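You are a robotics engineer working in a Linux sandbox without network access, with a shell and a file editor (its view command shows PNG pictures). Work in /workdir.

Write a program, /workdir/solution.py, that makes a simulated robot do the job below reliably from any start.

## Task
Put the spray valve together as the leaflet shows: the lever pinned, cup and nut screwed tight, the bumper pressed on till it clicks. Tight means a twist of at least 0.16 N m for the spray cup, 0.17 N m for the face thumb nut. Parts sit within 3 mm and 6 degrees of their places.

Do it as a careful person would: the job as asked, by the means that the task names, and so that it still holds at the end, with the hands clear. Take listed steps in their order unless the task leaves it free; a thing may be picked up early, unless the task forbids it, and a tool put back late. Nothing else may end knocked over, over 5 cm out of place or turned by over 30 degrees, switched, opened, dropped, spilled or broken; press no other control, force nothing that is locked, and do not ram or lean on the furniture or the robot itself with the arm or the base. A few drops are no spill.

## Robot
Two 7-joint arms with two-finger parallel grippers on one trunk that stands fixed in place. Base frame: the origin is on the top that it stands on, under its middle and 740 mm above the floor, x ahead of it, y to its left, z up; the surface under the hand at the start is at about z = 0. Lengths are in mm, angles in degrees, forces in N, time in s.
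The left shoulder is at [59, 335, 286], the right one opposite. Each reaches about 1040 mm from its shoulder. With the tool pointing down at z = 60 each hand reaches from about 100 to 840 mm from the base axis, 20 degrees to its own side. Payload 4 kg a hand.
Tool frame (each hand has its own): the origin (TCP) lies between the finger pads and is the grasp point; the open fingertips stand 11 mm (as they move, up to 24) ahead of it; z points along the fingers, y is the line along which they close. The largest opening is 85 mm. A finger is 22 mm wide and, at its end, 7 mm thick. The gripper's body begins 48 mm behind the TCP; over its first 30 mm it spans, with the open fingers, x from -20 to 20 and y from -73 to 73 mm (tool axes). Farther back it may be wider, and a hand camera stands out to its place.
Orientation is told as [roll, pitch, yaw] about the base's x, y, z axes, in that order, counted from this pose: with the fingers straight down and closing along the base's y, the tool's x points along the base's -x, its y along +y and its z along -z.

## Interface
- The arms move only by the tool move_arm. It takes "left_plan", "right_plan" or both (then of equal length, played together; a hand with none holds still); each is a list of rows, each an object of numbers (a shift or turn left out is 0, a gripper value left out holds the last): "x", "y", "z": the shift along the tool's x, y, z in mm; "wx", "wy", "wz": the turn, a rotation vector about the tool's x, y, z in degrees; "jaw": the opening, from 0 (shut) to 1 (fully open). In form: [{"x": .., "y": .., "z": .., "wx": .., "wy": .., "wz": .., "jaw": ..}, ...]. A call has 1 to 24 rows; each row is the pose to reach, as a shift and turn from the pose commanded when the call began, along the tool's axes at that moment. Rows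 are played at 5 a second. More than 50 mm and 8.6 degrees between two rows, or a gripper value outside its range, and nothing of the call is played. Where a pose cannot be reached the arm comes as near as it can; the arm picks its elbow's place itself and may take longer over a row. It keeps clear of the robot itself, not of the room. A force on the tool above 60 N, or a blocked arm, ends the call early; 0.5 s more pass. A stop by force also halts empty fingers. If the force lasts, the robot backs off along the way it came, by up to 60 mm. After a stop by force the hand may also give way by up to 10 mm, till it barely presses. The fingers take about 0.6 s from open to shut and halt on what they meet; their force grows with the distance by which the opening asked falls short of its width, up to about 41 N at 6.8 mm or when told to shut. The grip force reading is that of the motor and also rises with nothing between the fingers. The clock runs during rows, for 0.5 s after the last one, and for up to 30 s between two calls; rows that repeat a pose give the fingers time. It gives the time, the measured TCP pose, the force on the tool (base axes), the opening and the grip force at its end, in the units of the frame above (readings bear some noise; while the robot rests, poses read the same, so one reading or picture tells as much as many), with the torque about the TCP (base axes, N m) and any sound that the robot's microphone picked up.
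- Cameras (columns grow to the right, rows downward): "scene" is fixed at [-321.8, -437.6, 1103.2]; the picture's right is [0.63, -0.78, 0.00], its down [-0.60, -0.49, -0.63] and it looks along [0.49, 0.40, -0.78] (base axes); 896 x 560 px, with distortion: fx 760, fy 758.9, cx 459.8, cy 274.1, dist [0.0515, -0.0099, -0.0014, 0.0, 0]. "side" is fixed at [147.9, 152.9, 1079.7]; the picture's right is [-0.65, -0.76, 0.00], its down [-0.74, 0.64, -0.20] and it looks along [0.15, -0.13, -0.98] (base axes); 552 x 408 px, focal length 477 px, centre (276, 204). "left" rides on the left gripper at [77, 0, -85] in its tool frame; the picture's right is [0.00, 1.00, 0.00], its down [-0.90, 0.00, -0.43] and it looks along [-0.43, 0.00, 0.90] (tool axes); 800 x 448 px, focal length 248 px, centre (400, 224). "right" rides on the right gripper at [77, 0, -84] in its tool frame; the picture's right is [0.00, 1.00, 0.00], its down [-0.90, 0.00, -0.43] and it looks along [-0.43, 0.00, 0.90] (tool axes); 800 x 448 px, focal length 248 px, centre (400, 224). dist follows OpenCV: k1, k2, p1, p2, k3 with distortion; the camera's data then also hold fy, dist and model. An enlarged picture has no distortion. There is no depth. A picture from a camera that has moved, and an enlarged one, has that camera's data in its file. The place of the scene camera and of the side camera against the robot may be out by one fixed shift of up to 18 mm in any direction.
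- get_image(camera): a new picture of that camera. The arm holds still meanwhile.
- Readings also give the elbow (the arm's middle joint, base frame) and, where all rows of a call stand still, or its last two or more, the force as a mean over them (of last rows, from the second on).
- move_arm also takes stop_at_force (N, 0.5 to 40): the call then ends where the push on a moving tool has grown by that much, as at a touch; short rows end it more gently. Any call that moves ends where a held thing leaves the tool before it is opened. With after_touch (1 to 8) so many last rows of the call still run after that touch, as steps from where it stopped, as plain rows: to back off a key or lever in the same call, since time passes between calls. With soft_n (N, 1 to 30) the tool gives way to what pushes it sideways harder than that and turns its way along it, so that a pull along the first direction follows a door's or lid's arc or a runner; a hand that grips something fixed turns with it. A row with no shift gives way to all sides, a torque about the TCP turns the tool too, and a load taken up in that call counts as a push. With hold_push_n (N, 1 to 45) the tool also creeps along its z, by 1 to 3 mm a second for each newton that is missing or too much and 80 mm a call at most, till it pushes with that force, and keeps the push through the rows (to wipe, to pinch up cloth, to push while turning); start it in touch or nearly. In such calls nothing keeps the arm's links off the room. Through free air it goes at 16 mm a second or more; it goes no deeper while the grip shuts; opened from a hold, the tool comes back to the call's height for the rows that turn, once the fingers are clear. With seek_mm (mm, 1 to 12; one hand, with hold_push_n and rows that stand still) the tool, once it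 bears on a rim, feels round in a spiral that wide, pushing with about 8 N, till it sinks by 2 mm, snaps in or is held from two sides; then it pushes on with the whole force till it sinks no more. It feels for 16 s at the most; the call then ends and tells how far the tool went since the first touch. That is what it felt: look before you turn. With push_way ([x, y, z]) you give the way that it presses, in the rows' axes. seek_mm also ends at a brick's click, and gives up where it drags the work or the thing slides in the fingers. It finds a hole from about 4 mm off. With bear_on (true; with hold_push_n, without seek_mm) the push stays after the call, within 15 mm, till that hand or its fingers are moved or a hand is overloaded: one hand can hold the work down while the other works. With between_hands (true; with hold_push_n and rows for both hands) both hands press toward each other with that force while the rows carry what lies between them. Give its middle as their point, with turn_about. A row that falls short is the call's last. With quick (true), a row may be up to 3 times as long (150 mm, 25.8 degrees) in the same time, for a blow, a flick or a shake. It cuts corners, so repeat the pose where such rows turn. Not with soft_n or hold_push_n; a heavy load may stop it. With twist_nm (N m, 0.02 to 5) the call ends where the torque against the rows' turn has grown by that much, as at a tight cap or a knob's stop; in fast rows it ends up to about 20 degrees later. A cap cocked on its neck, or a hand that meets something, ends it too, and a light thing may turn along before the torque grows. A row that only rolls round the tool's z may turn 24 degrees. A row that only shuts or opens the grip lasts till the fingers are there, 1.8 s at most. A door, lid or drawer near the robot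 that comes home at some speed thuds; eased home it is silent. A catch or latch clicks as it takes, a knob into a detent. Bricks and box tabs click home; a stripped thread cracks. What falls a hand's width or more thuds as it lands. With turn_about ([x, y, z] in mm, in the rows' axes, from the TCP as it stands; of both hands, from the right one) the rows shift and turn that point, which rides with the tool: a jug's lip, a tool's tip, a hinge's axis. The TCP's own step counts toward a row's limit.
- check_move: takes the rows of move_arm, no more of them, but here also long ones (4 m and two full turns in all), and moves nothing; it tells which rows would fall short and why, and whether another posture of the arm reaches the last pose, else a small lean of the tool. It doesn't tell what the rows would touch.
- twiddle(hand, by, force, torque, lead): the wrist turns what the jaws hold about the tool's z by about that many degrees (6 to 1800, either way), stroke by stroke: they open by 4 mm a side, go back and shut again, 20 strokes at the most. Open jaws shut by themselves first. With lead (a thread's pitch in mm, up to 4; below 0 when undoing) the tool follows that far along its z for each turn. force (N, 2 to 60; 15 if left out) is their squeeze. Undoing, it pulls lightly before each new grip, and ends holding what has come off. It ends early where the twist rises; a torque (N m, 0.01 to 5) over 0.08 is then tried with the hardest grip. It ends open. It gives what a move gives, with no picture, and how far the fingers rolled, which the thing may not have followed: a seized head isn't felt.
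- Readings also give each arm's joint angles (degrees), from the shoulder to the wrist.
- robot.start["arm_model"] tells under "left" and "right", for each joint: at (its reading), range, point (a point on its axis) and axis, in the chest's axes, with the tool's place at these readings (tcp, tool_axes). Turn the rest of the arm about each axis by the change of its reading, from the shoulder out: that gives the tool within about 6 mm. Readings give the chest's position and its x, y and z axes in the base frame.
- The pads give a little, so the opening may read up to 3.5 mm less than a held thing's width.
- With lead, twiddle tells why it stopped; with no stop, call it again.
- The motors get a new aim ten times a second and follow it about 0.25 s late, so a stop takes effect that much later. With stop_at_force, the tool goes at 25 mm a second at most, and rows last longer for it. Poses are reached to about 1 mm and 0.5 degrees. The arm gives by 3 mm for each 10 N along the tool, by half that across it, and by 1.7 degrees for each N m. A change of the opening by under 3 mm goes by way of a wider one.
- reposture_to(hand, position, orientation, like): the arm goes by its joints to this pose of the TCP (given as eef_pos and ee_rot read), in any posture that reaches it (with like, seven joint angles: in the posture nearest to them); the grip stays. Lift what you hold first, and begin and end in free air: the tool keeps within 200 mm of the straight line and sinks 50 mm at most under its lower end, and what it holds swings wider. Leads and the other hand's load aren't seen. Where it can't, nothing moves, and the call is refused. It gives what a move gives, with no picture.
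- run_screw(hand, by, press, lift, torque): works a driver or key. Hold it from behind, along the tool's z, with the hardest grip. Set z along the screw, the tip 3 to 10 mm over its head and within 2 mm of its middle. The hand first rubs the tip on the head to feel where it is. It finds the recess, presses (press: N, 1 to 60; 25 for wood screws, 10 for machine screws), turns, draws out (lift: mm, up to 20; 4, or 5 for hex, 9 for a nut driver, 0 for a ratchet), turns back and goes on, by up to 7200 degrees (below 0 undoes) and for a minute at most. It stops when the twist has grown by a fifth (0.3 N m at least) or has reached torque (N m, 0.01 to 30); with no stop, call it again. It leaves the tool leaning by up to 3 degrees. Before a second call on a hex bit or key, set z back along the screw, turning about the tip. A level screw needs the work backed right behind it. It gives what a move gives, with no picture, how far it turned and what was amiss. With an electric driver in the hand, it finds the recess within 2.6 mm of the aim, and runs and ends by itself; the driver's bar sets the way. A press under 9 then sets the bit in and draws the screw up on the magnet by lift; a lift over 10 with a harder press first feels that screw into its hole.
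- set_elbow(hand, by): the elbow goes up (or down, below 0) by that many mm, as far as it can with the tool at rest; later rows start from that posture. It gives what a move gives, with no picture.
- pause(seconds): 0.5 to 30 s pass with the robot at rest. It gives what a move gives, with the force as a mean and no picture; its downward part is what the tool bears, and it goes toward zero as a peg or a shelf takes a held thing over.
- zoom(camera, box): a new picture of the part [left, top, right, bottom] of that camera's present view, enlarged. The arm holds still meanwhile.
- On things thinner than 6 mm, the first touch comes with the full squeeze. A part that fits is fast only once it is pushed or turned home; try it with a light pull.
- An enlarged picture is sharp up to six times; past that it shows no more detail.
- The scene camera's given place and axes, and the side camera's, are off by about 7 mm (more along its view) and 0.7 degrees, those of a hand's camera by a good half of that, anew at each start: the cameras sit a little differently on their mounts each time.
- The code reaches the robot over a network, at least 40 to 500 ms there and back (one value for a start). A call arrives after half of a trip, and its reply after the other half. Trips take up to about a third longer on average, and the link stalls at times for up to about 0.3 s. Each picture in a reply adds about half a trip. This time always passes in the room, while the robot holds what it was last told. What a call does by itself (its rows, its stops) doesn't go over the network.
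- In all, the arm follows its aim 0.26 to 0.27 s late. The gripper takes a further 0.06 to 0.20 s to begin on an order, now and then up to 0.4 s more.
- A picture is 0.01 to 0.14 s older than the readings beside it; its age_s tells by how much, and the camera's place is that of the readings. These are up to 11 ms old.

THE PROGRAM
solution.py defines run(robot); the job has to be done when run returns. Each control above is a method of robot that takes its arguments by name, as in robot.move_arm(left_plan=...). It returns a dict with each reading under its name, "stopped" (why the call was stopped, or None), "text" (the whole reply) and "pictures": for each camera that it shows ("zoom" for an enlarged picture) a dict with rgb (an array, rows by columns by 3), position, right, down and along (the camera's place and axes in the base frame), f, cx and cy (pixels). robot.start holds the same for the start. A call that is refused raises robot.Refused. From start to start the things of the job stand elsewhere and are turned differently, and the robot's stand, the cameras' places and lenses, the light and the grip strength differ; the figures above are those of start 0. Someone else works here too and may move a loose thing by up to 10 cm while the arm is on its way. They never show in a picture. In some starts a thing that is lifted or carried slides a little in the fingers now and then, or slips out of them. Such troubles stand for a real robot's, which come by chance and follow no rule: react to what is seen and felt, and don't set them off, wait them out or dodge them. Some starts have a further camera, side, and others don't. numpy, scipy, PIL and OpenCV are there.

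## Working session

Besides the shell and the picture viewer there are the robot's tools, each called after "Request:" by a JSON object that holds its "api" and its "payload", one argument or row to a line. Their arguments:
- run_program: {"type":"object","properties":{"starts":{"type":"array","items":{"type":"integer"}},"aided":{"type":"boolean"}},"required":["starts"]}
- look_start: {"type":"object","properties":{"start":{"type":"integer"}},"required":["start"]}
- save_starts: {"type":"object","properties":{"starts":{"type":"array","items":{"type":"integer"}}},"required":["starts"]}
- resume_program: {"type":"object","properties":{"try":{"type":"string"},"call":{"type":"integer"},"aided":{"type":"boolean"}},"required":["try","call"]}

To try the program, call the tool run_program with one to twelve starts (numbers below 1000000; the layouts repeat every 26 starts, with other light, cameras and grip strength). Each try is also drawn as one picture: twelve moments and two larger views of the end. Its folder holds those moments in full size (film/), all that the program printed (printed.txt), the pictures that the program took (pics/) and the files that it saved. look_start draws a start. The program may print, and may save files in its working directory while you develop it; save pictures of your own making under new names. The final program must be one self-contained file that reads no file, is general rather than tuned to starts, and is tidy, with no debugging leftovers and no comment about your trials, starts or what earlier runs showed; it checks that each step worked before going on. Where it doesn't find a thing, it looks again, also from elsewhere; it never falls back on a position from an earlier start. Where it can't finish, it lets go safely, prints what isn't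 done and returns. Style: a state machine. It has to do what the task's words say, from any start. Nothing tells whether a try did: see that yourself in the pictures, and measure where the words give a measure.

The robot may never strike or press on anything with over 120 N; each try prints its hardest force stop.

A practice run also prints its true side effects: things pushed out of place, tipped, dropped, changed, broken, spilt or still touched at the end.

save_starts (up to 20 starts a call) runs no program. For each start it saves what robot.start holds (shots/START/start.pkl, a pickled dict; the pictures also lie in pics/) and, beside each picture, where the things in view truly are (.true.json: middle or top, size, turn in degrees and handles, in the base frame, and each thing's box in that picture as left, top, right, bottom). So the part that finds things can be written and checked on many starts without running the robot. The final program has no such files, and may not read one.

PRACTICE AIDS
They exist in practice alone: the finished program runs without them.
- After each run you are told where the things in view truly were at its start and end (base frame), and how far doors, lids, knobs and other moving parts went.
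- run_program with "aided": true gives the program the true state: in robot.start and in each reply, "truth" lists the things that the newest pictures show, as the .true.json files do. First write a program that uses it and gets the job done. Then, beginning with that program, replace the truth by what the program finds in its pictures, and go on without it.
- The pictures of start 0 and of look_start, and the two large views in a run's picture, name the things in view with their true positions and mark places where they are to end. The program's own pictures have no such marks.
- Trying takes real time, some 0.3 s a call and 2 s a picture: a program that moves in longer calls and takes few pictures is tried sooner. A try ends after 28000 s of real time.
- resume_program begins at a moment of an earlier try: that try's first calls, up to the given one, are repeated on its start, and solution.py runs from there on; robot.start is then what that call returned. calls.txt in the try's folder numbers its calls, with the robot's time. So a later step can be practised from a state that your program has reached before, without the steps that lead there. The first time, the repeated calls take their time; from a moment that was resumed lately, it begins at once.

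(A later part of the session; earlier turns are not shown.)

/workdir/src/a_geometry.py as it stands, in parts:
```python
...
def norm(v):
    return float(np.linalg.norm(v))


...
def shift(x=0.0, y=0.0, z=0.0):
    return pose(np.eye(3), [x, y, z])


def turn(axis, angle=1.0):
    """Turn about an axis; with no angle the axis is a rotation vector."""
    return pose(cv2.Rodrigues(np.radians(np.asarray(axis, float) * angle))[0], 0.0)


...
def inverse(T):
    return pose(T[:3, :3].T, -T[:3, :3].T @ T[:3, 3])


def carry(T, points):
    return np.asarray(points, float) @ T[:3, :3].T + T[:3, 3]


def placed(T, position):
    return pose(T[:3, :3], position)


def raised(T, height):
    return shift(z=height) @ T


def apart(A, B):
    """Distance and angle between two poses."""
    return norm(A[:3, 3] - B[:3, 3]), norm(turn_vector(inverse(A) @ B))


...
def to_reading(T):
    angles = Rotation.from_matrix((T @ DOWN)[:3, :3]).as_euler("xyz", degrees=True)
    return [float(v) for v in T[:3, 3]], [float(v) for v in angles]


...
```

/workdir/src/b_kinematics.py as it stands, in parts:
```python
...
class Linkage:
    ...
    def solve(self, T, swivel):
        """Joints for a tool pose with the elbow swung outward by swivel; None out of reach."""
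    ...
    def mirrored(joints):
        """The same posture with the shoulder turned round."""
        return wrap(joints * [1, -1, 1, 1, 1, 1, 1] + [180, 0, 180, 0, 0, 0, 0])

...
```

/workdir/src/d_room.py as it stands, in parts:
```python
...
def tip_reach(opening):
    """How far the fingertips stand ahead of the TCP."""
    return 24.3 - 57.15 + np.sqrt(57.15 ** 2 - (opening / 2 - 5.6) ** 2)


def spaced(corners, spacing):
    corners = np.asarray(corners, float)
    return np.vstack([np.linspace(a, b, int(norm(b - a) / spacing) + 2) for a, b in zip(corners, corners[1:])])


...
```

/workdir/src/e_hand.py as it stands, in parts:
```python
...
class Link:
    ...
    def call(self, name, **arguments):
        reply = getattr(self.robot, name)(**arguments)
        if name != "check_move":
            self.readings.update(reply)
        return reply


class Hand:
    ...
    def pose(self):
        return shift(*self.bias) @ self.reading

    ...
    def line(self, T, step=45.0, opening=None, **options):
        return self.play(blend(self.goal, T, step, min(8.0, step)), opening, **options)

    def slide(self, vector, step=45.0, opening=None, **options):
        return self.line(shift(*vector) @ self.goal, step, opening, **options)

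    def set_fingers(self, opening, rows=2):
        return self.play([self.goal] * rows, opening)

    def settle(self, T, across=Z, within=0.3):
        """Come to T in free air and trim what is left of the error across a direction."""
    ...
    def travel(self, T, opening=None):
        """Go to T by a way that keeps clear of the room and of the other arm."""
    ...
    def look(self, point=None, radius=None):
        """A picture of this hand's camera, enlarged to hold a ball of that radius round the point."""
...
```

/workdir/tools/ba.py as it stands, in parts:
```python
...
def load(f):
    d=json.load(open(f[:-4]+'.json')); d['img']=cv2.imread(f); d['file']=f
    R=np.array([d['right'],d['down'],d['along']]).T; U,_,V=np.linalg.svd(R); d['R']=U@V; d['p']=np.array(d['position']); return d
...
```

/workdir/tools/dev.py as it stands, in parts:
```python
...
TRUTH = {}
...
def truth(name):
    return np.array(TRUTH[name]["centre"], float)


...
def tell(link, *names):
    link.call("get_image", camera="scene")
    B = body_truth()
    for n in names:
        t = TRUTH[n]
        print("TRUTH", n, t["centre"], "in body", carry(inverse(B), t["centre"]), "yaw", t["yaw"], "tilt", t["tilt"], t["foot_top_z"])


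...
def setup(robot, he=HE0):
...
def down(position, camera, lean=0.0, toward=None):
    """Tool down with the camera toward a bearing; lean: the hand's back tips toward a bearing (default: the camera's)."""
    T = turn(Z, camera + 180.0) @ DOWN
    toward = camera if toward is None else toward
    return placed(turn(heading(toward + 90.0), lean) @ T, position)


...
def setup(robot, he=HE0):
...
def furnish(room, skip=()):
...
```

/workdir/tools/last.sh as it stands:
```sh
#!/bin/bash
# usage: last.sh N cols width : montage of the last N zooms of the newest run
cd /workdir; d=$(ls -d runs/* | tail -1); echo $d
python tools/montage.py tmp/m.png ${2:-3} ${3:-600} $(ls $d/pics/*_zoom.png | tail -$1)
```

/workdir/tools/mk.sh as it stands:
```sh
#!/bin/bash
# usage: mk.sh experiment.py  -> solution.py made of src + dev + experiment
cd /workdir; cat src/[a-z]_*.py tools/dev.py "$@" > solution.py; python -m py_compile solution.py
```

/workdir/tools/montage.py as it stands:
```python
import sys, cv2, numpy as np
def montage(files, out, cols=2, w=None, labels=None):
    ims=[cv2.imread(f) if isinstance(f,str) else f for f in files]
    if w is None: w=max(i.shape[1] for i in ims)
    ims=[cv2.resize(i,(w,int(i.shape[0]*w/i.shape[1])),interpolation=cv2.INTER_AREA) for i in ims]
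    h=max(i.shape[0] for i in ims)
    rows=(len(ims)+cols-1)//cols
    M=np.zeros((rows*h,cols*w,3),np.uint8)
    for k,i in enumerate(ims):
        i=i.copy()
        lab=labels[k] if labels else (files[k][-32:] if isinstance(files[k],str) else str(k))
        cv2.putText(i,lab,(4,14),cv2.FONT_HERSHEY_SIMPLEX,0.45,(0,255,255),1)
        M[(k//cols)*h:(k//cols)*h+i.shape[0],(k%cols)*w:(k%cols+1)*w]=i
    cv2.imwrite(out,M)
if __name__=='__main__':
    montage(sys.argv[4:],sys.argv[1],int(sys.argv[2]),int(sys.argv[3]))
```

View /workdir/tmp/m.png

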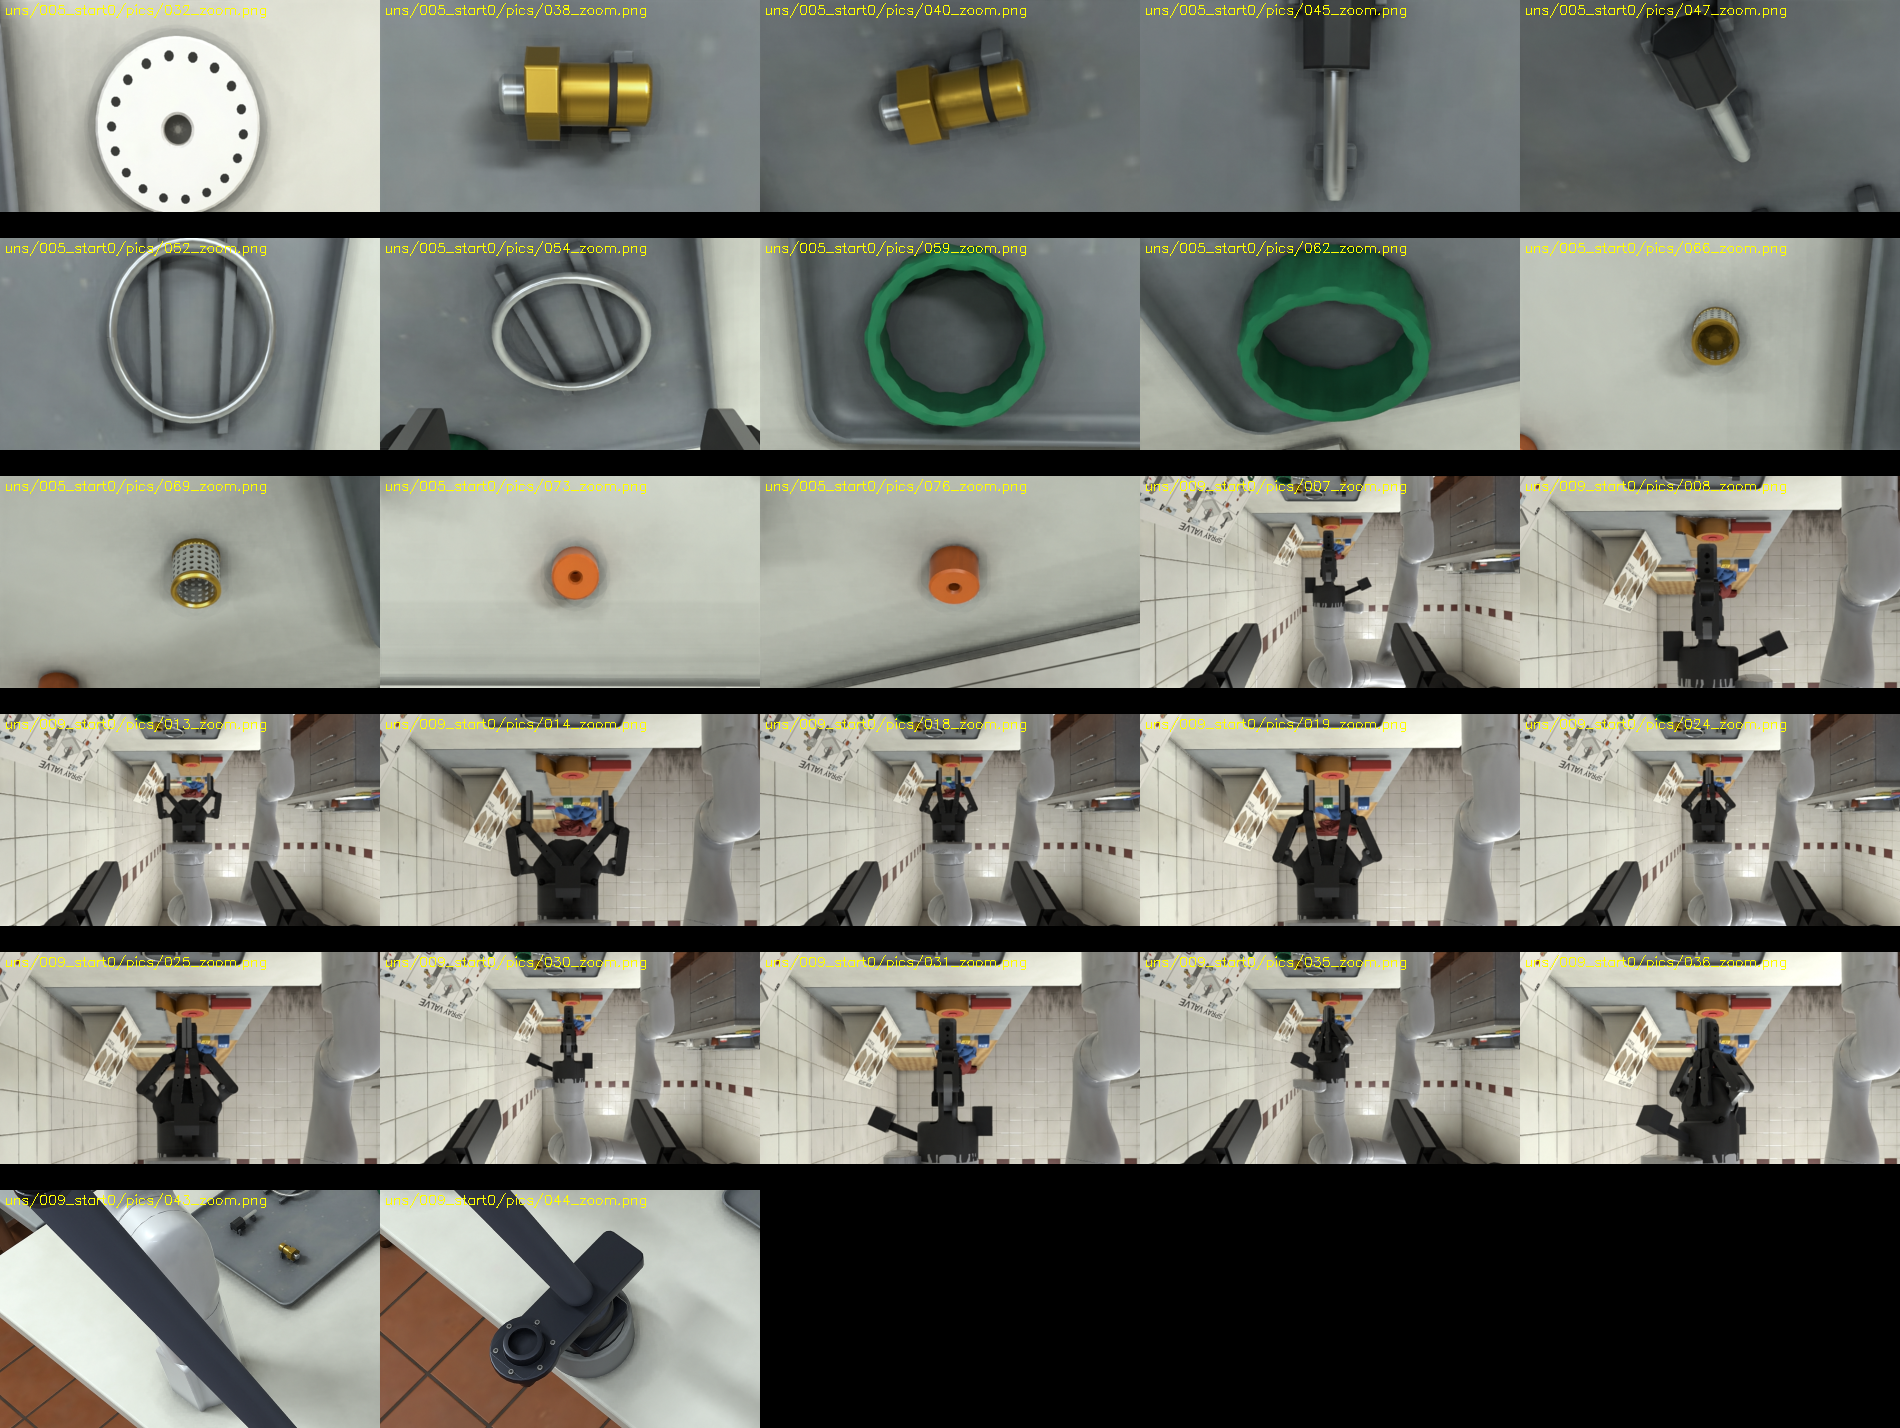

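```bash
cd /workdir; python tools/montage.py tmp/m.png 2 900 runs/005_start0/pics/045_zoom.png runs/005_start0/pics/047_zoom.png runs/003_start0/pics/009_zoom.png runs/003_start0/pics/014_zoom.png runs/003_start0/pics/013_zoom.png runs/005_start0/pics/005_zoom.png
```

```text
(no output)
```

View /workdir/tmp/m.png

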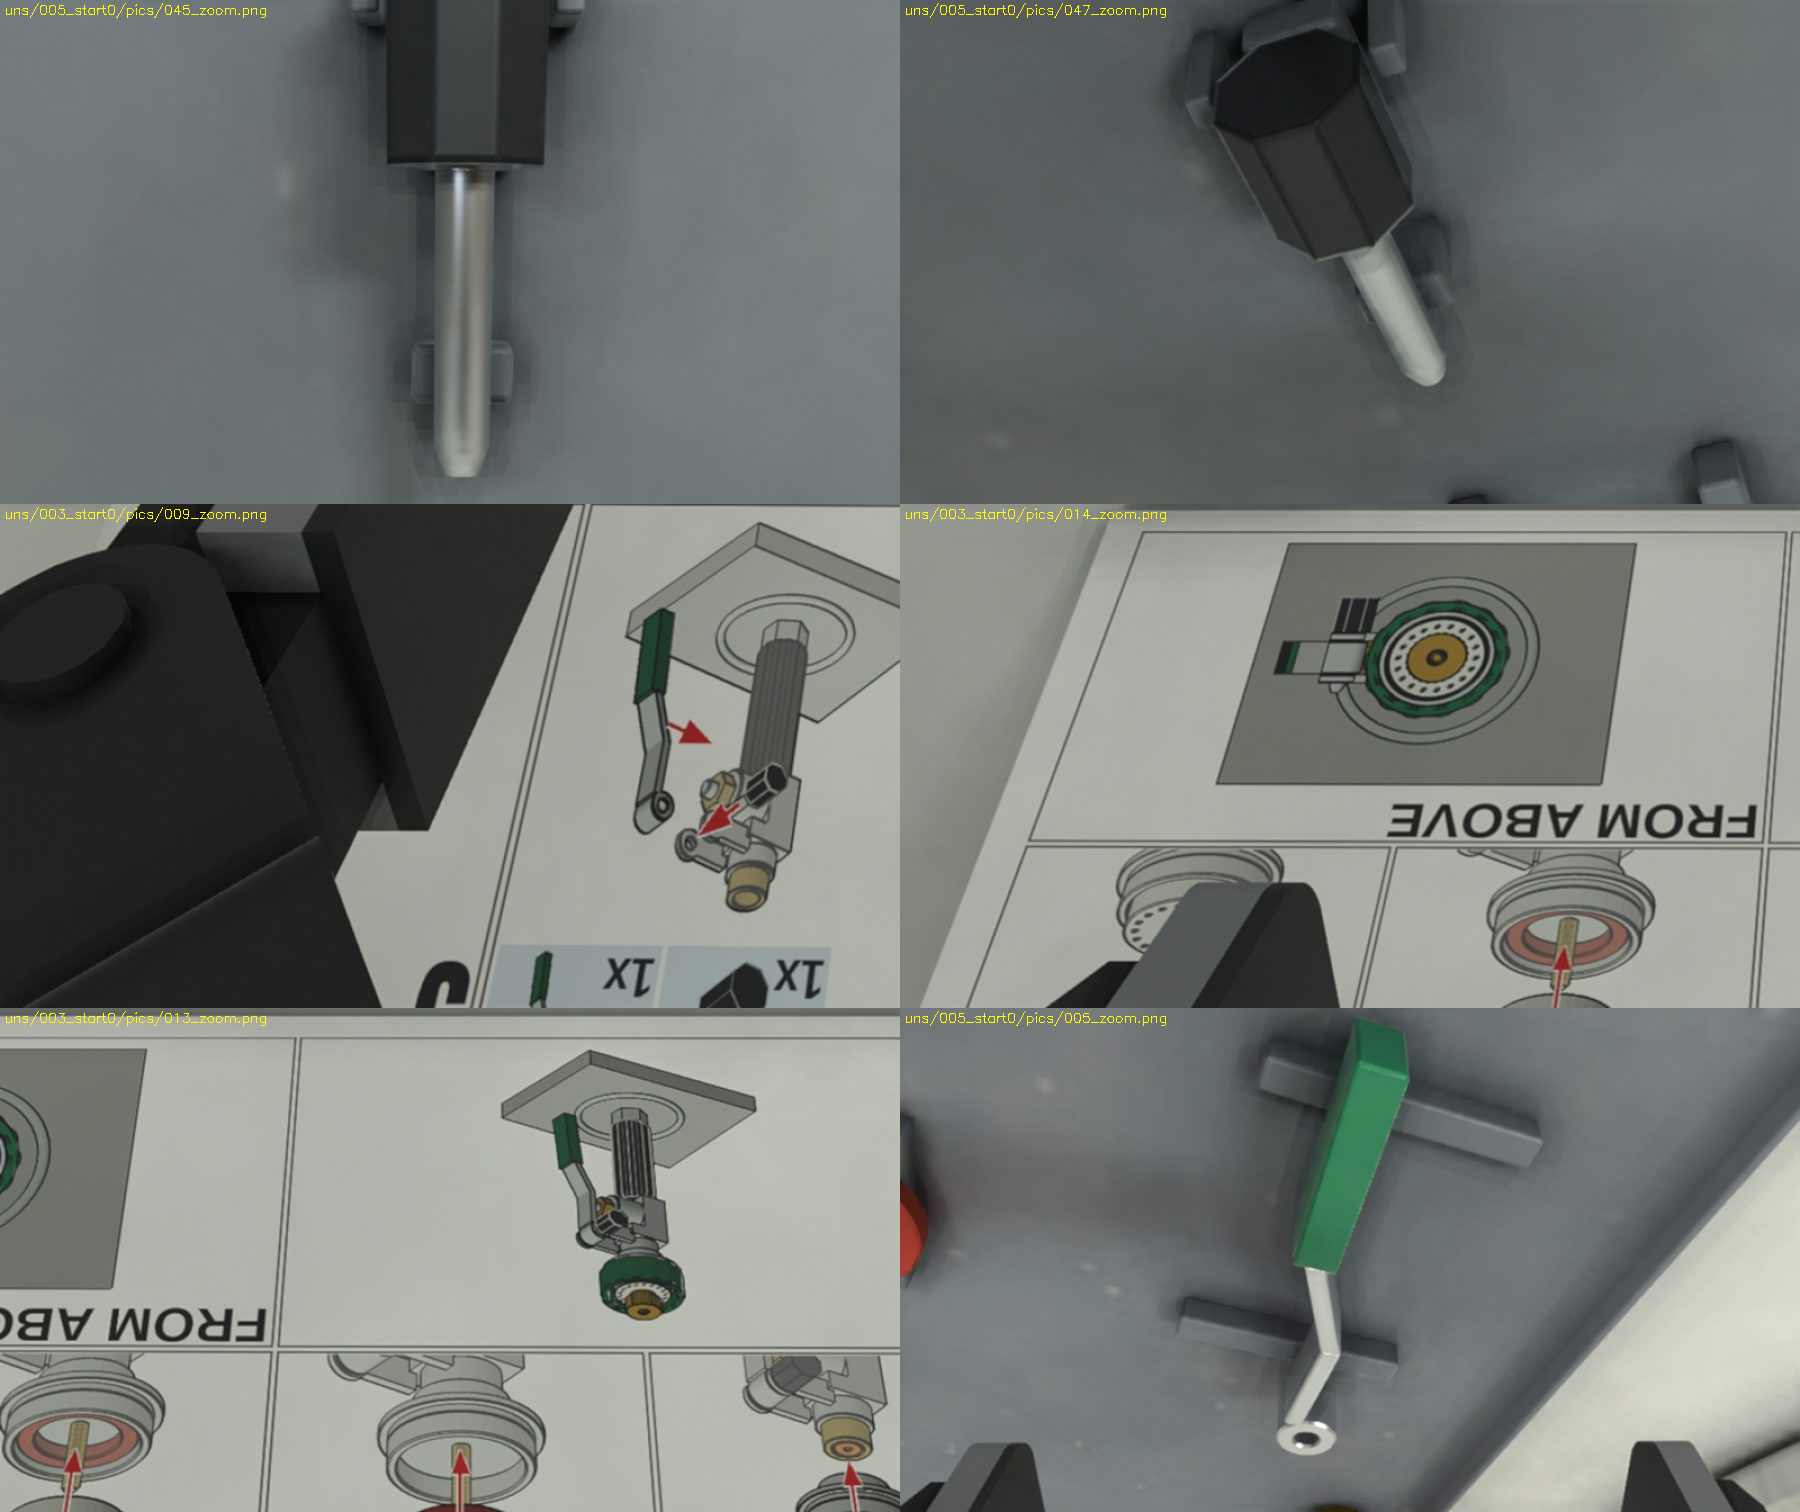

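```bash
cd /workdir; cat > exp/e4.py <<'EOF'

def run(robot):
    link, L, R = setup(robot)
    tell(link, "body", "lever", "pin")
    furnish(L.room)
    B2 = shift(329.5, 126.3)
    # pin
    c = truth("pin")
    C = shift(*c) @ turn(Z, TRUTH["pin"]["yaw"] + 90)
    Q = placed(down([0, 0, 0], 0), [-8, 0, -6 + tip_reach(16)])
    P = C @ Q
    L.travel(P @ shift(z=-45), 28)
    L.look(c, 35)
    L.line(P, 15, stop_at_force=5)
    L.look(c, 35)
    L.set_fingers(0, 1)
    pin = inverse(L.pose) @ C
    furnish(L.room, ["pin"])
    L.slide([0, 0, 30], 10)
    L.look(carry(L.pose @ pin, [0, 0, 0]), 35)
    # lever
    c = truth("lever")
    C = shift(*c) @ turn(Z, TRUTH["lever"]["yaw"] + 90)
    P = C @ placed(down([0, 0, 0], 4.6), [-37.5, -10.9, -6.5 + tip_reach(9)])
    R.travel(P @ shift(z=-45), 24)
    R.look(c, 65)
    R.line(P, 15, stop_at_force=5)
    R.look(c, 65)
    R.set_fingers(0, 1)
    lever = inverse(R.pose) @ C @ shift(52.5, 9.3)
    furnish(L.room, ["pin", "lever"])
    R.slide([0, 0, 30], 10)
    R.look(carry(R.pose @ lever, [0, 0, 0]), 20)
    R.load = carry(lever, spaced([(10, 0, 0), (-40, -6, 0), (-115, -22, 0)], 8))
    R0 = pose(np.stack([Z, -X, -Y], 1), 0)
    hold = lambda gap, alpha=60: B2 @ shift(37 + gap, 0, 157) @ turn(Y, -alpha) @ R0 @ inverse(lever)
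    R.travel(hold(40))
    at = lambda gap: B2 @ shift(37, -12.5 - gap - 24, 157) @ turn(Z, 90) @ inverse(pin)
    L.travel(raised(at(6), 40))
    L.line(at(6), 15)
    R.settle(hold(18), X)
    H = carry(B2, [37, 0, 157])
    L.look(H, 30)
    R.look(H, 25)
    tell(link, "lever", "pin", "body")
EOF
tools/mk.sh exp/e4.py
```

```text
(no output)
```

Request:
{"api": "resume_program", "payload": {
  "try": "016_start0",
  "call": 96,
  "aided": true
}}

```text
start 0: the program crashed; ended at 166 s after 25 calls; force stops 0; side effects: sprayer lever is still touched; sprayer pin is still touched; picture: runs/017_start0/film.png
truly, at the start (base frame, mm): spray valve body middle [421.0, 144.0, 90.0], turned 163.0 degrees; hold-open ring middle [414.0, 519.0, 15.0], turned -91.0 degrees; valve cartridge middle [291.0, 403.0, 19.0], turned -1.0 degrees; squeeze lever middle [358.0, -79.0, 20.0], turned -90.0 degrees; pivot pin middle [299.0, 510.0, 18.0], turned -91.0 degrees; mesh strainer middle [502.0, 287.0, 7.0], turned 71.0 degrees; flow restrictor middle [541.0, 225.0, 5.0], turned 80.0 degrees; face gasket middle [380.0, -190.0, 15.0], turned -90.0 degrees; spray face middle [261.0, 35.0, 6.0], turned -53.0 degrees; spray cup middle [274.0, -230.0, 27.0], turned -7.0 degrees; face thumb nut middle [490.0, -33.0, 12.0], turned -107.0 degrees; rubber bumper middle [510.0, 381.0, 15.0], turned -46.0 degrees; spray valve leaflet middle [672.0, 149.0, 133.0], turned -90.0 degrees; grey parts tray middle [390.0, -135.0, 7.0], turned -90.0 degrees; grey parts tray middle [383.0, 459.0, 9.0], turned -91.0 degrees
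truly, at the end (base frame, mm): spray valve body middle [330.0, 126.0, 90.0], turned 0.0 degrees; hold-open ring middle [329.0, 126.0, 22.0], turned -124.0 degrees; valve cartridge middle [353.0, 127.0, 130.0], turned -92.0 degrees; squeeze lever middle [246.0, 88.0, 235.0], turned 27.0 degrees; pivot pin middle [300.0, 511.0, 48.0], turned -91.0 degrees; mesh strainer middle [502.0, 287.0, 7.0], turned 71.0 degrees; flow restrictor middle [541.0, 225.0, 5.0], turned 80.0 degrees; face gasket middle [380.0, -190.0, 15.0], turned -90.0 degrees; spray face middle [261.0, 35.0, 6.0], turned -53.0 degrees; spray cup middle [274.0, -230.0, 27.0], turned -7.0 degrees; face thumb nut middle [490.0, -33.0, 12.0], turned -107.0 degrees; rubber bumper middle [510.0, 381.0, 15.0], turned -46.0 degrees; grey parts tray middle [383.0, 459.0, 9.0], turned -91.0 degrees; grey parts tray middle [390.0, -135.0, 7.0], turned -90.0 degrees; red tape gun middle [298.0, 860.0, 29.0], turned 0.0 degrees; spray valve leaflet middle [672.0, 149.0, 133.0], turned -90.0 degrees
=15.6 g=41 q=[-28, 24, 12, 133, -13, 22, 52] t=144 (1.9s)
#10 zoom left
#12 mv r24  p=[285.1, -72.9, 85.9] r=[-4.1, -5.7, -178.1] F=[0.9, 0.2, -0.8] M=[-0.01, -0.01, -0.02] w=23.8 g=0 q=[-3, 52, -74, 121, -123, -54, 79] t=149 (6.9s)
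#13 mv r3  p=[318.7, -88.0, 82.7] r=[0.1, -0.1, -175.2] F=[0.2, 0.2, 0.5] M=[-0.09, -0.09, 0.01] w=23.8 g=0 q=[-1, 51, -71, 120, -119, -57, 81] t=151 (2.0s)
#14 zoom right
#15 mv r4 {'stop_at_force': 5} p=[319.2, -89.6, 37.8] r=[0.1, -0.1, -175.3] F=[-0.2, 0.4, 0.0] M=[0.01, 0.01, 0.01] w=23.8 g=0 q=[1, 55, -64, 122, -112, -53, 76] t=153 (3.0s)
#16 zoom right
#17 mv r1  p=[319.3, -89.7, 37.9] r=[0.1, 0.0, -175.3] F=[0.1, -0.2, -0.1] M=[-0.04, 0.0, -0.03] w=9.9 g=41 q=[1, 55, -64, 122, -111, -53, 76] t=154 (1.8s)
#18 mv r3  p=[319.5, -90.7, 68.3] r=[0.1, 0.0, -175.3] F=[-0.8, -0.3, -0.5] M=[0.01, -0.01, 0.0] w=9.9 g=41 q=[0, 51, -68, 121, -117, -55, 80] t=155 (2.1s)
#19 zoom right
#21 mv r24  p=[361.3, 161.3, 259.0] r=[-14.6, 51.3, -115.2] F=[0.2, 0.2, -1.1] M=[0.0, 0.04, -0.01] w=9.9 g=41 q=[-5, 48, -78, 114, -89, -16, 124] t=162 (9.6s)
#22 mv r24  p=[275.0, 55.8, 233.7] r=[7.9, 28.2, -54.8] F=[-0.4, 0.8, -0.8] M=[-0.03, -0.03, 0.02] w=9.9 g=41 q=[19, 96, -146, 111, -94, -117, 175] t=166 (7.9s)
    TEXT: right hand out of reach, approached as far as the arm can: row 16 (row 16: joint 6, 7 at its end (1 is at the shoulder); short by 14.0 mm and 4.0 degrees)
#23 move_arm REFUSED row 1 steps farther than a row can; nothing moved
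Traceback (most recent call last):
  File "solution.py", line 782, in run
    R.travel(hold(40))
    ~~~~~~~~^^^^^^^^^^
  File "solution.py", line 571, in travel
    self.play(poses, opening)
    ~~~~~~~~~^^^^^^^^^^^^^^^^
  File "solution.py", line 462, in play
    reply = self.link.call("move_arm", **{self.side + "_plan": self.rows(batch, opening)}, **options)
  File "solution.py", line 648, in _logged_call
    reply = _plain_call(self, name, **arguments)
  File "solution.py", line 392, in call
    reply = getattr(self.robot, name)(**arguments)
Refused: row 1 steps farther than a row can; nothing moved
```

```bash
cd /workdir; cat runs/017_start0/printed.txt | cut -c1-300 | head -34; cat runs/017_start0/calls.txt | tail -27 | tr '\n' ';'; tools/last.sh 6 3 600; python - <<'EOF'
import pickle,numpy as np
d=pickle.load(open('/workdir/shots/0/start.pkl','rb'))
print(d['arm_model']['right']['range'])
EOF
```

```text
#1 get_image scene
TRUTH body [330.0, 126.0, 90.0] in body [ 0.  0. 90.] yaw 0.0 tilt 0 [0.0, 180.0]
TRUTH lever [358.0, -79.0, 20.0] in body [  28. -205.   20.] yaw -90.0 tilt 90 [12.0, 28.0]
TRUTH pin [299.0, 510.0, 18.0] in body [-31. 384.  18.] yaw -91.0 tilt 90 [10.0, 26.0]
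#3 mv l24  p=[431.4, 351.1, 101.8] r=[15.4, 5.6, 86.6] F=[0.4, 0.7, 0.2] M=[0.02, -0.01, 0.0] w=27.9 g=0 q=[-14, 36, -13, 101, 4, 59, 93] t=135 (4.2s)
#4 mv l17  p=[291.4, 511.6, 82.3] r=[0.1, -0.3, 178.6] F=[-0.2, 0.5, -0.1] M=[0.0, 0.0, 0.03] w=27.9 g=0 q=[-27, 22, 13, 132, -11, 26, 52] t=139 (3.1s)
#5 zoom left
#6 mv l3 {'stop_at_force': 5} p=[291.5, 511.2, 36.3] r=[0.2, -0.4, 178.5] F=[-0.5, 0.5, 0.2] M=[0.0, -0.01, -0.02] w=27.9 g=0 q=[-31, 30, 8, 134, -15, 16, 55] t=141 (2.0s)
#7 zoom left
#8 mv l1  p=[291.8, 511.2, 36.5] r=[0.0, -0.1, 178.8] F=[0.4, -0.8, 0.0] M=[0.03, 0.0, 0.01] w=15.6 g=41 q=[-31, 30, 8, 134, -15, 16, 55] t=142 (1.3s)
#9 mv l3  p=[292.1, 510.7, 66.6] r=[-0.1, -0.1, 178.8] F=[0.9, -0.3, 1.0] M=[-0.01, -0.02, 0.0] w=15.6 g=41 q=[-28, 24, 12, 133, -13, 22, 52] t=144 (1.9s)
#10 zoom left
#12 mv r24  p=[285.1, -72.9, 85.9] r=[-4.1, -5.7, -178.1] F=[0.9, 0.2, -0.8] M=[-0.01, -0.01, -0.02] w=23.8 g=0 q=[-3, 52, -74, 121, -123, -54, 79] t=149 (6.9s)
#13 mv r3  p=[318.7, -88.0, 82.7] r=[0.1, -0.1, -175.2] F=[0.2, 0.2, 0.5] M=[-0.09, -0.09, 0.01] w=23.8 g=0 q=[-1, 51, -71, 120, -119, -57, 81] t=151 (2.0s)
#14 zoom right
#15 mv r4 {'stop_at_force': 5} p=[319.2, -89.6, 37.8] r=[0.1, -0.1, -175.3] F=[-0.2, 0.4, 0.0] M=[0.01, 0.01, 0.01] w=23.8 g=0 q=[1, 55, -64, 122, -112, -53, 76] t=153 (3.0s)
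#16 zoom right
#17 mv r1  p=[319.3, -89.7, 37.9] r=[0.1, 0.0, -175.3] F=[0.1, -0.2, -0.1] M=[-0.04, 0.0, -0.03] w=9.9 g=41 q=[1, 55, -64, 122, -111, -53, 76] t=154 (1.8s)
#18 mv r3  p=[319.5, -90.7, 68.3] r=[0.1, 0.0, -175.3] F=[-0.8, -0.3, -0.5] M=[0.01, -0.01, 0.0] w=9.9 g=41 q=[0, 51, -68, 121, -117, -55, 80] t=155 (2.1s)
#19 zoom right
#21 mv r24  p=[361.3, 161.3, 259.0] r=[-14.6, 51.3, -115.2] F=[0.2, 0.2, -1.1] M=[0.0, 0.04, -0.01] w=9.9 g=41 q=[-5, 48, -78, 114, -89, -16, 124] t=162 (9.6s)
#22 mv r24  p=[275.0, 55.8, 233.7] r=[7.9, 28.2, -54.8] F=[-0.4, 0.8, -0.8] M=[-0.03, -0.03, 0.02] w=9.9 g=41 q=[19, 96, -146, 111, -94, -117, 175] t=166 (7.9s)
    TEXT: right hand out of reach, approached as far as the arm can: row 16 (row 16: joint 6, 7 at its end (1 is at the shoulder); short by 14.0 mm and 4.0 degrees)
#23 move_arm REFUSED row 1 steps farther than a row can; nothing moved
Traceback (most recent call last):
  File "solution.py", line 782, in run
    R.travel(hold(40))
    ~~~~~~~~^^^^^^^^^^
  File "solution.py", line 571, in travel
    self.play(poses, opening)
94 128.8 s move_arm;95 128.9 s zoom;96 129.0 s get_image;97 129.1 s get_image;98 129.2 s get_image;99 129.3 s get_image;100 129.7 s check_move;101 135.0 s move_arm;102 139.0 s move_arm;103 139.1 s zoom;104 141.4 s move_arm;105 141.5 s zoom;106 142.5 s move_arm;107 143.7 s move_arm;108 143.7 s zoom;109 144.0 s check_move;110 149.4 s move_arm;111 150.7 s move_arm;112 150.7 s zoom;113 153.1 s move_arm;114 153.2 s zoom;115 154.2 s move_arm;116 155.3 s move_arm;117 155.4 s zoom;118 156.5 s check_move;119 161.9 s move_arm;120 165.9 s move_arm;runs/017_start0
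[[-175.0, 175.0], [-126.0, 126.0], [-175.0, 175.0], [2.0, 145.0], [-175.0, 175.0], [-117.0, 117.0], [-175.0, 175.0]]
```

View /workdir/tmp/m.png

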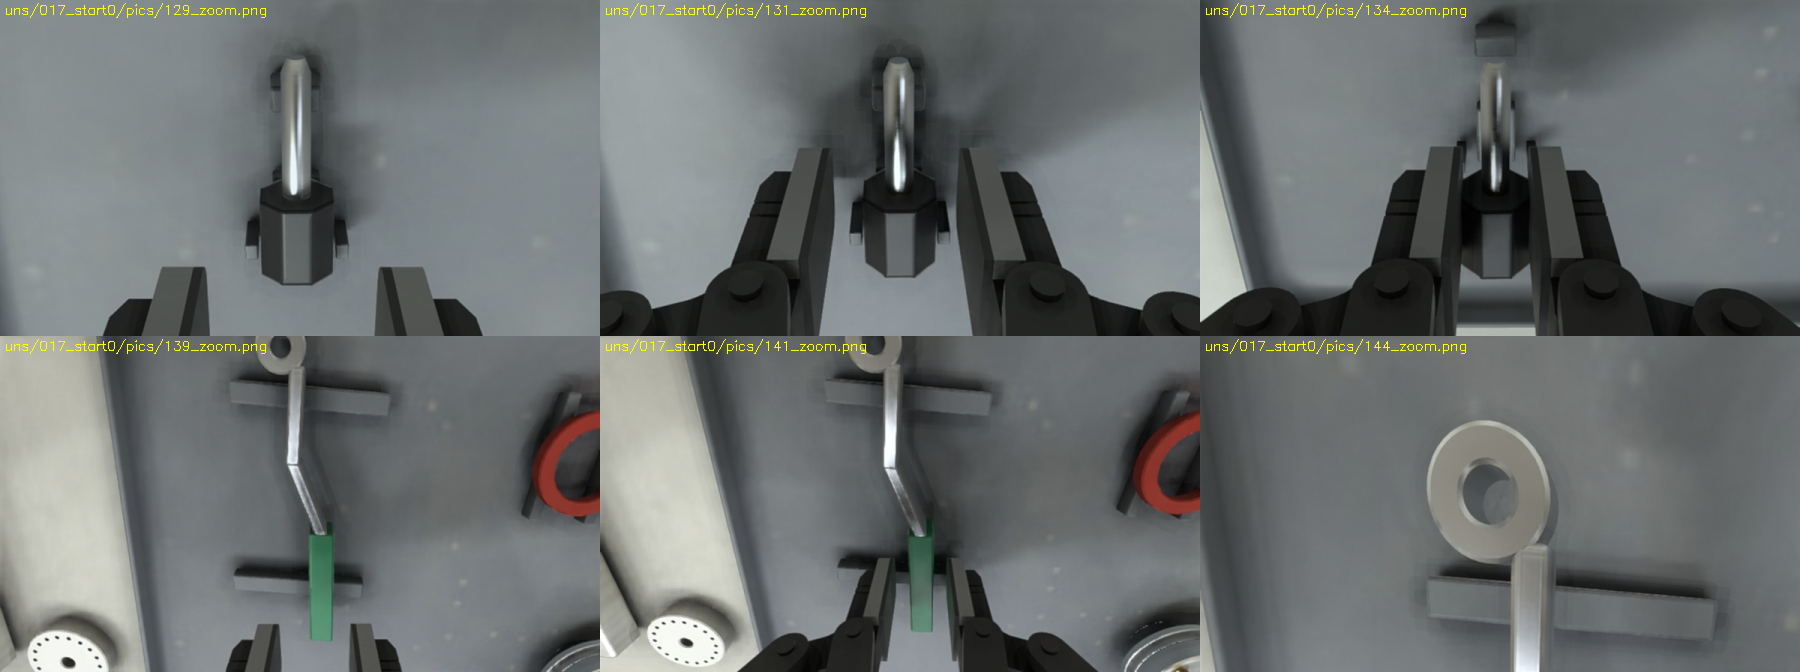

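```bash
cd /workdir; grep -l reposture runs/*/calls.txt; grep -h -B1 reposture runs/*/calls.txt | head -60 | tr '\n' ';'; grep -h -i -A2 "repost" runs/*/printed.txt | cut -c1-330 | head -50
```

```text
runs/009_start0/calls.txt
runs/013_start0/calls.txt
1 2.8 s move_arm;2 13.4 s reposture_to;--;20 27.2 s check_move;21 41.3 s reposture_to;#3 reposture_to l {'position': [423.40452018978107, 558.0, 250.0], 'orientation': [-1.6561113516779178e-14, 45.00000000000003, -2.6931803712670307e-14]} p=[423.5, 557.8, 249.7] r=[-0.1, 45.0, -0.2] F=[0.9, 0.6, 0.4] M=[0.02, 0.01, 0.0] w=85.3 g=0 q=[-15, 50, 14, 56, 9, 114, -150] t=41 (11.1s)
#4 mv l6  p=[423.4, 558.0, 70.5] r=[-0.1, 45.2, -0.1] F=[0.6, 0.6, -1.2] M=[-0.02, -0.01, 0.02] w=13.2 g=0 q=[-15, 63, 13, 64, 6, 94, -155] t=43 (1.9s)
#5 mv l2  p=[424.6, 558.5, 43.7] r=[-0.1, 45.1, -0.1] F=[0.0, 0.1, -1.1] M=[-0.02, 0.0, -0.02] w=13.2 g=0 q=[-15, 65, 13, 63, 5, 92, -155] t=44 (0.9s)
--
#14 reposture_to REFUSED it found no way there; nothing moved
Traceback (most recent call last):
  File "solution.py", line 476, in reposture
    self.work("reposture_to", position=position, orientation=orientation, **wish)
    ~~~~~~~~~^^^^^^^^^^^^^^^^^^^^^^^^^^^^^^^^^^^^^^^^^^^^^^^^^^^^^^^^^^^^^^^^^^^^
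  File "solution.py", line 431, in work
--
    self.reposture((up + across + [T])[len(up + across) - 1], T)
    ~~~~~~~~~~~~~~^^^^^^^^^^^^^^^^^^^^^^^^^^^^^^^^^^^^^^^^^^^^^^
  File "solution.py", line 478, in reposture
    raise Trouble("the %s hand finds no way to its goal" % self.side)
<run_path>.Trouble: the left hand finds no way to its goal
```

```bash
cd /workdir; cat > exp/e5.py <<'EOF'

def run(robot):
    link, L, R = setup(robot)
    def go(H, T, swivel=15):
        q = H.linkage.solve(T, swivel)
        if norm(H.linkage.mirrored(q) - H.joints) < norm(q - H.joints): q = H.linkage.mirrored(q)
        p, o = to_reading(T)
        t0, q0 = link.readings["time_s"], H.joints
        try:
            r = link.call("reposture_to", hand=H.side, position=[round(v, 2) for v in p], orientation=[round(v, 2) for v in o], like=[round(float(v), 1) for v in q])
        except robot.Refused:
            return
        print("   like", q.round(), "dq", (H.joints - q0).round(), "dt %.1f" % (r["time_s"] - t0), "err", np.round(apart(H.reading, T), 2))
        H.aim = H.reading
    go(L, down([480, 250, 310], 180))
    go(L, down([480, 280, 310], 180))
    go(L, down([480, 280, 310], 180), 40)
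    go(L, down([400, 400, 150], 180))
    go(L, down([400, 400, 150], 90))
    go(L, down([400, 400, 150], 0))
    go(L, down([330, 150, 280], 0))
    go(L, down([330, 150, 280], 270))
    go(L, down([330, 150, 280], 180))
    go(L, down([280, 480, 100], 180))
    go(L, down([280, 480, 100], 180), 45)
    go(L, down([150, 100, 100], 180), 25)
    go(L, down([550, 500, 100], 0), 15)
    L.slide([0, 0, -40], 15)
    L.slide([0, 0, 40], 15)
EOF
tools/mk.sh exp/e5.py
```

```text
(no output)
```

Request:
{"api": "run_program", "payload": {
  "starts": [0],
  "aided": true
}}

```text
start 0: the program ran to its end; ended at 84 s after 15 calls; force stops 0; side effects: none; picture: runs/018_start0/film.png
truly, at the start (base frame, mm): spray valve body middle [421.0, 144.0, 90.0], turned 163.0 degrees; hold-open ring middle [414.0, 519.0, 15.0], turned -91.0 degrees; valve cartridge middle [291.0, 403.0, 19.0], turned -1.0 degrees; squeeze lever middle [358.0, -79.0, 20.0], turned -90.0 degrees; pivot pin middle [299.0, 510.0, 18.0], turned -91.0 degrees; mesh strainer middle [502.0, 287.0, 7.0], turned 71.0 degrees; flow restrictor middle [541.0, 225.0, 5.0], turned 80.0 degrees; face gasket middle [380.0, -190.0, 15.0], turned -90.0 degrees; spray face middle [261.0, 35.0, 6.0], turned -53.0 degrees; spray cup middle [274.0, -230.0, 27.0], turned -7.0 degrees; face thumb nut middle [490.0, -33.0, 12.0], turned -107.0 degrees; rubber bumper middle [510.0, 381.0, 15.0], turned -46.0 degrees; spray valve leaflet middle [672.0, 149.0, 133.0], turned -90.0 degrees; grey parts tray middle [390.0, -135.0, 7.0], turned -90.0 degrees; grey parts tray middle [383.0, 459.0, 9.0], turned -91.0 degrees
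truly, at the end (base frame, mm): spray valve body middle [509.0, 309.0, 50.0], turned 161.0 degrees; hold-open ring middle [414.0, 523.0, 15.0], turned -90.0 degrees; valve cartridge middle [294.0, 407.0, 19.0], turned -2.0 degrees; squeeze lever middle [358.0, -79.0, 20.0], turned -90.0 degrees; pivot pin middle [300.0, 514.0, 18.0], turned -92.0 degrees; mesh strainer middle [502.0, 287.0, 7.0], turned 71.0 degrees; flow restrictor middle [541.0, 225.0, 5.0], turned 80.0 degrees; face gasket middle [380.0, -190.0, 15.0], turned -90.0 degrees; spray face middle [261.0, 35.0, 6.0], turned -53.0 degrees; spray cup middle [274.0, -230.0, 27.0], turned -7.0 degrees; face thumb nut middle [490.0, -33.0, 12.0], turned -107.0 degrees; rubber bumper middle [513.0, 390.0, 15.0], turned -45.0 degrees; grey parts tray middle [384.0, 465.0, 9.0], turned -90.0 degrees; grey parts tray middle [390.0, -135.0, 7.0], turned -90.0 degrees; spray valve leaflet middle [672.0, 149.0, 133.0], turned -90.0 degrees; red tape gun middle [298.0, 860.0, 29.0], turned 0.0 degrees
, -0.01] w=85.3 g=0 q=[-22, 12, -66, 105, 12, 69, -47] t=29 (3.2s)
   like [-28.  11. -73. 107.  12.  70. -48.] dq [ 19. -10. -28. -12.  -8.  24. -39.] dt 2.7 err [0.49 0.1 ]
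#8 reposture_to l {'position': [330.0, 150.0, 280.0], 'orientation': [0.0, 0.0, 90.0]} p=[330.3, 149.8, 279.8] r=[-0.2, 0.0, 89.9] F=[0.1, -0.1, 0.3] M=[0.04, 0.01, -0.02] w=85.3 g=0 q=[-25, 13, -70, 105, 14, 69, 40] t=34 (5.3s)
   like [-28.  11. -73. 107.  12.  70.  42.] dq [-2.  1. -4.  0.  2.  0. 88.] dt 5.2 err [0.41 0.22]
#9 reposture_to l {'position': [330.0, 150.0, 280.0], 'orientation': [0.0, 0.0, -0.0]} p=[330.4, 149.8, 279.7] r=[-0.1, 0.0, -0.1] F=[-0.2, -0.4, 0.1] M=[0.01, 0.01, 0.0] w=85.3 g=0 q=[-25, 14, -71, 105, 14, 70, 130] t=40 (6.5s)
   like [-28.  11. -73. 107.  12.  70. 132.] dq [-1.  1. -1. -0.  0.  0. 90.] dt 5.3 err [0.54 0.14]
#10 reposture_to l {'position': [280.0, 480.0, 100.0], 'orientation': [0.0, 0.0, -0.0]} p=[280.3, 480.1, 100.3] r=[0.1, 0.0, -0.2] F=[-0.3, -0.1, 1.2] M=[-0.02, 0.0, -0.03] w=85.3 g=0 q=[-62, 20, -35, 134, 24, 30, -171] t=55 (14.0s)
   like [ -67.   21.  -41.  136.   27.   31. -176.] dq [ -37.    6.   36.   29.   10.  -40. -302.] dt 15.9 err [0.44 0.22]
#11 reposture_to l {'position': [280.0, 480.0, 100.0], 'orientation': [0.0, 0.0, -0.0]} p=[279.8, 480.2, 100.0] r=[-0.1, 0.1, 0.3] F=[-0.1, -0.2, 0.2] M=[0.01, -0.02, 0.0] w=85.3 g=0 q=[-86, 42, -77, 134, 56, 51, 149] t=72 (14.1s)
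   like [-88.  41. -80. 136.  55.  52. 150.] dq [-24.  22. -42.  -1.  33.  22. 321.] dt 16.8 err [0.28 0.33]
#12 reposture_to l {'position': [150.0, 100.0, 100.0], 'orientation': [0.0, 0.0, -0.0]} p=[150.0, 100.4, 99.6] r=[0.0, 0.2, 0.1] F=[0.1, 0.9, -0.2] M=[-0.02, -0.01, 0.01] w=85.3 g=0 q=[22, 27, -60, 137, 42, 35, 63] t=78 (4.9s)
   like [ 21.  25. -62. 139.  41.  35.  65.] dq [109. -15.  17.   4. -14. -16. -86.] dt 5.6 err [0.57 0.22]
#13 reposture_to l {'position': [550.0, 500.0, 100.0], 'orientation': [0.0, 0.0, 180.0]} p=[549.5, 500.4, 99.9] r=[0.1, 0.2, -180.0] F=[0.4, 0.2, 0.2] M=[0.0, 0.01, 0.02] w=85.3 g=0 q=[-31, 42, -20, 87, 17, 52, 5] t=82 (4.7s)
   like [-32.  42. -22.  88.  18.  53.   4.] dq [-54.  15.  39. -50. -26.  17. -58.] dt 3.7 err [0.65 0.22]
#14 mv l3  p=[549.5, 499.0, 60.2] r=[0.1, 0.0, 180.0] F=[0.1, -0.1, -0.1] M=[0.0, 0.03, 0.0] w=85.3 g=0 q=[-30, 45, -19, 89, 18, 47, 4] t=83 (1.0s)
#15 mv l3  p=[549.4, 500.1, 100.7] r=[0.1, 0.1, -180.0] F=[0.1, -0.8, -0.3] M=[0.0, 0.01, -0.03] w=85.3 g=0 q=[-31, 42, -20, 87, 16, 52, 5] t=84 (1.3s)
```

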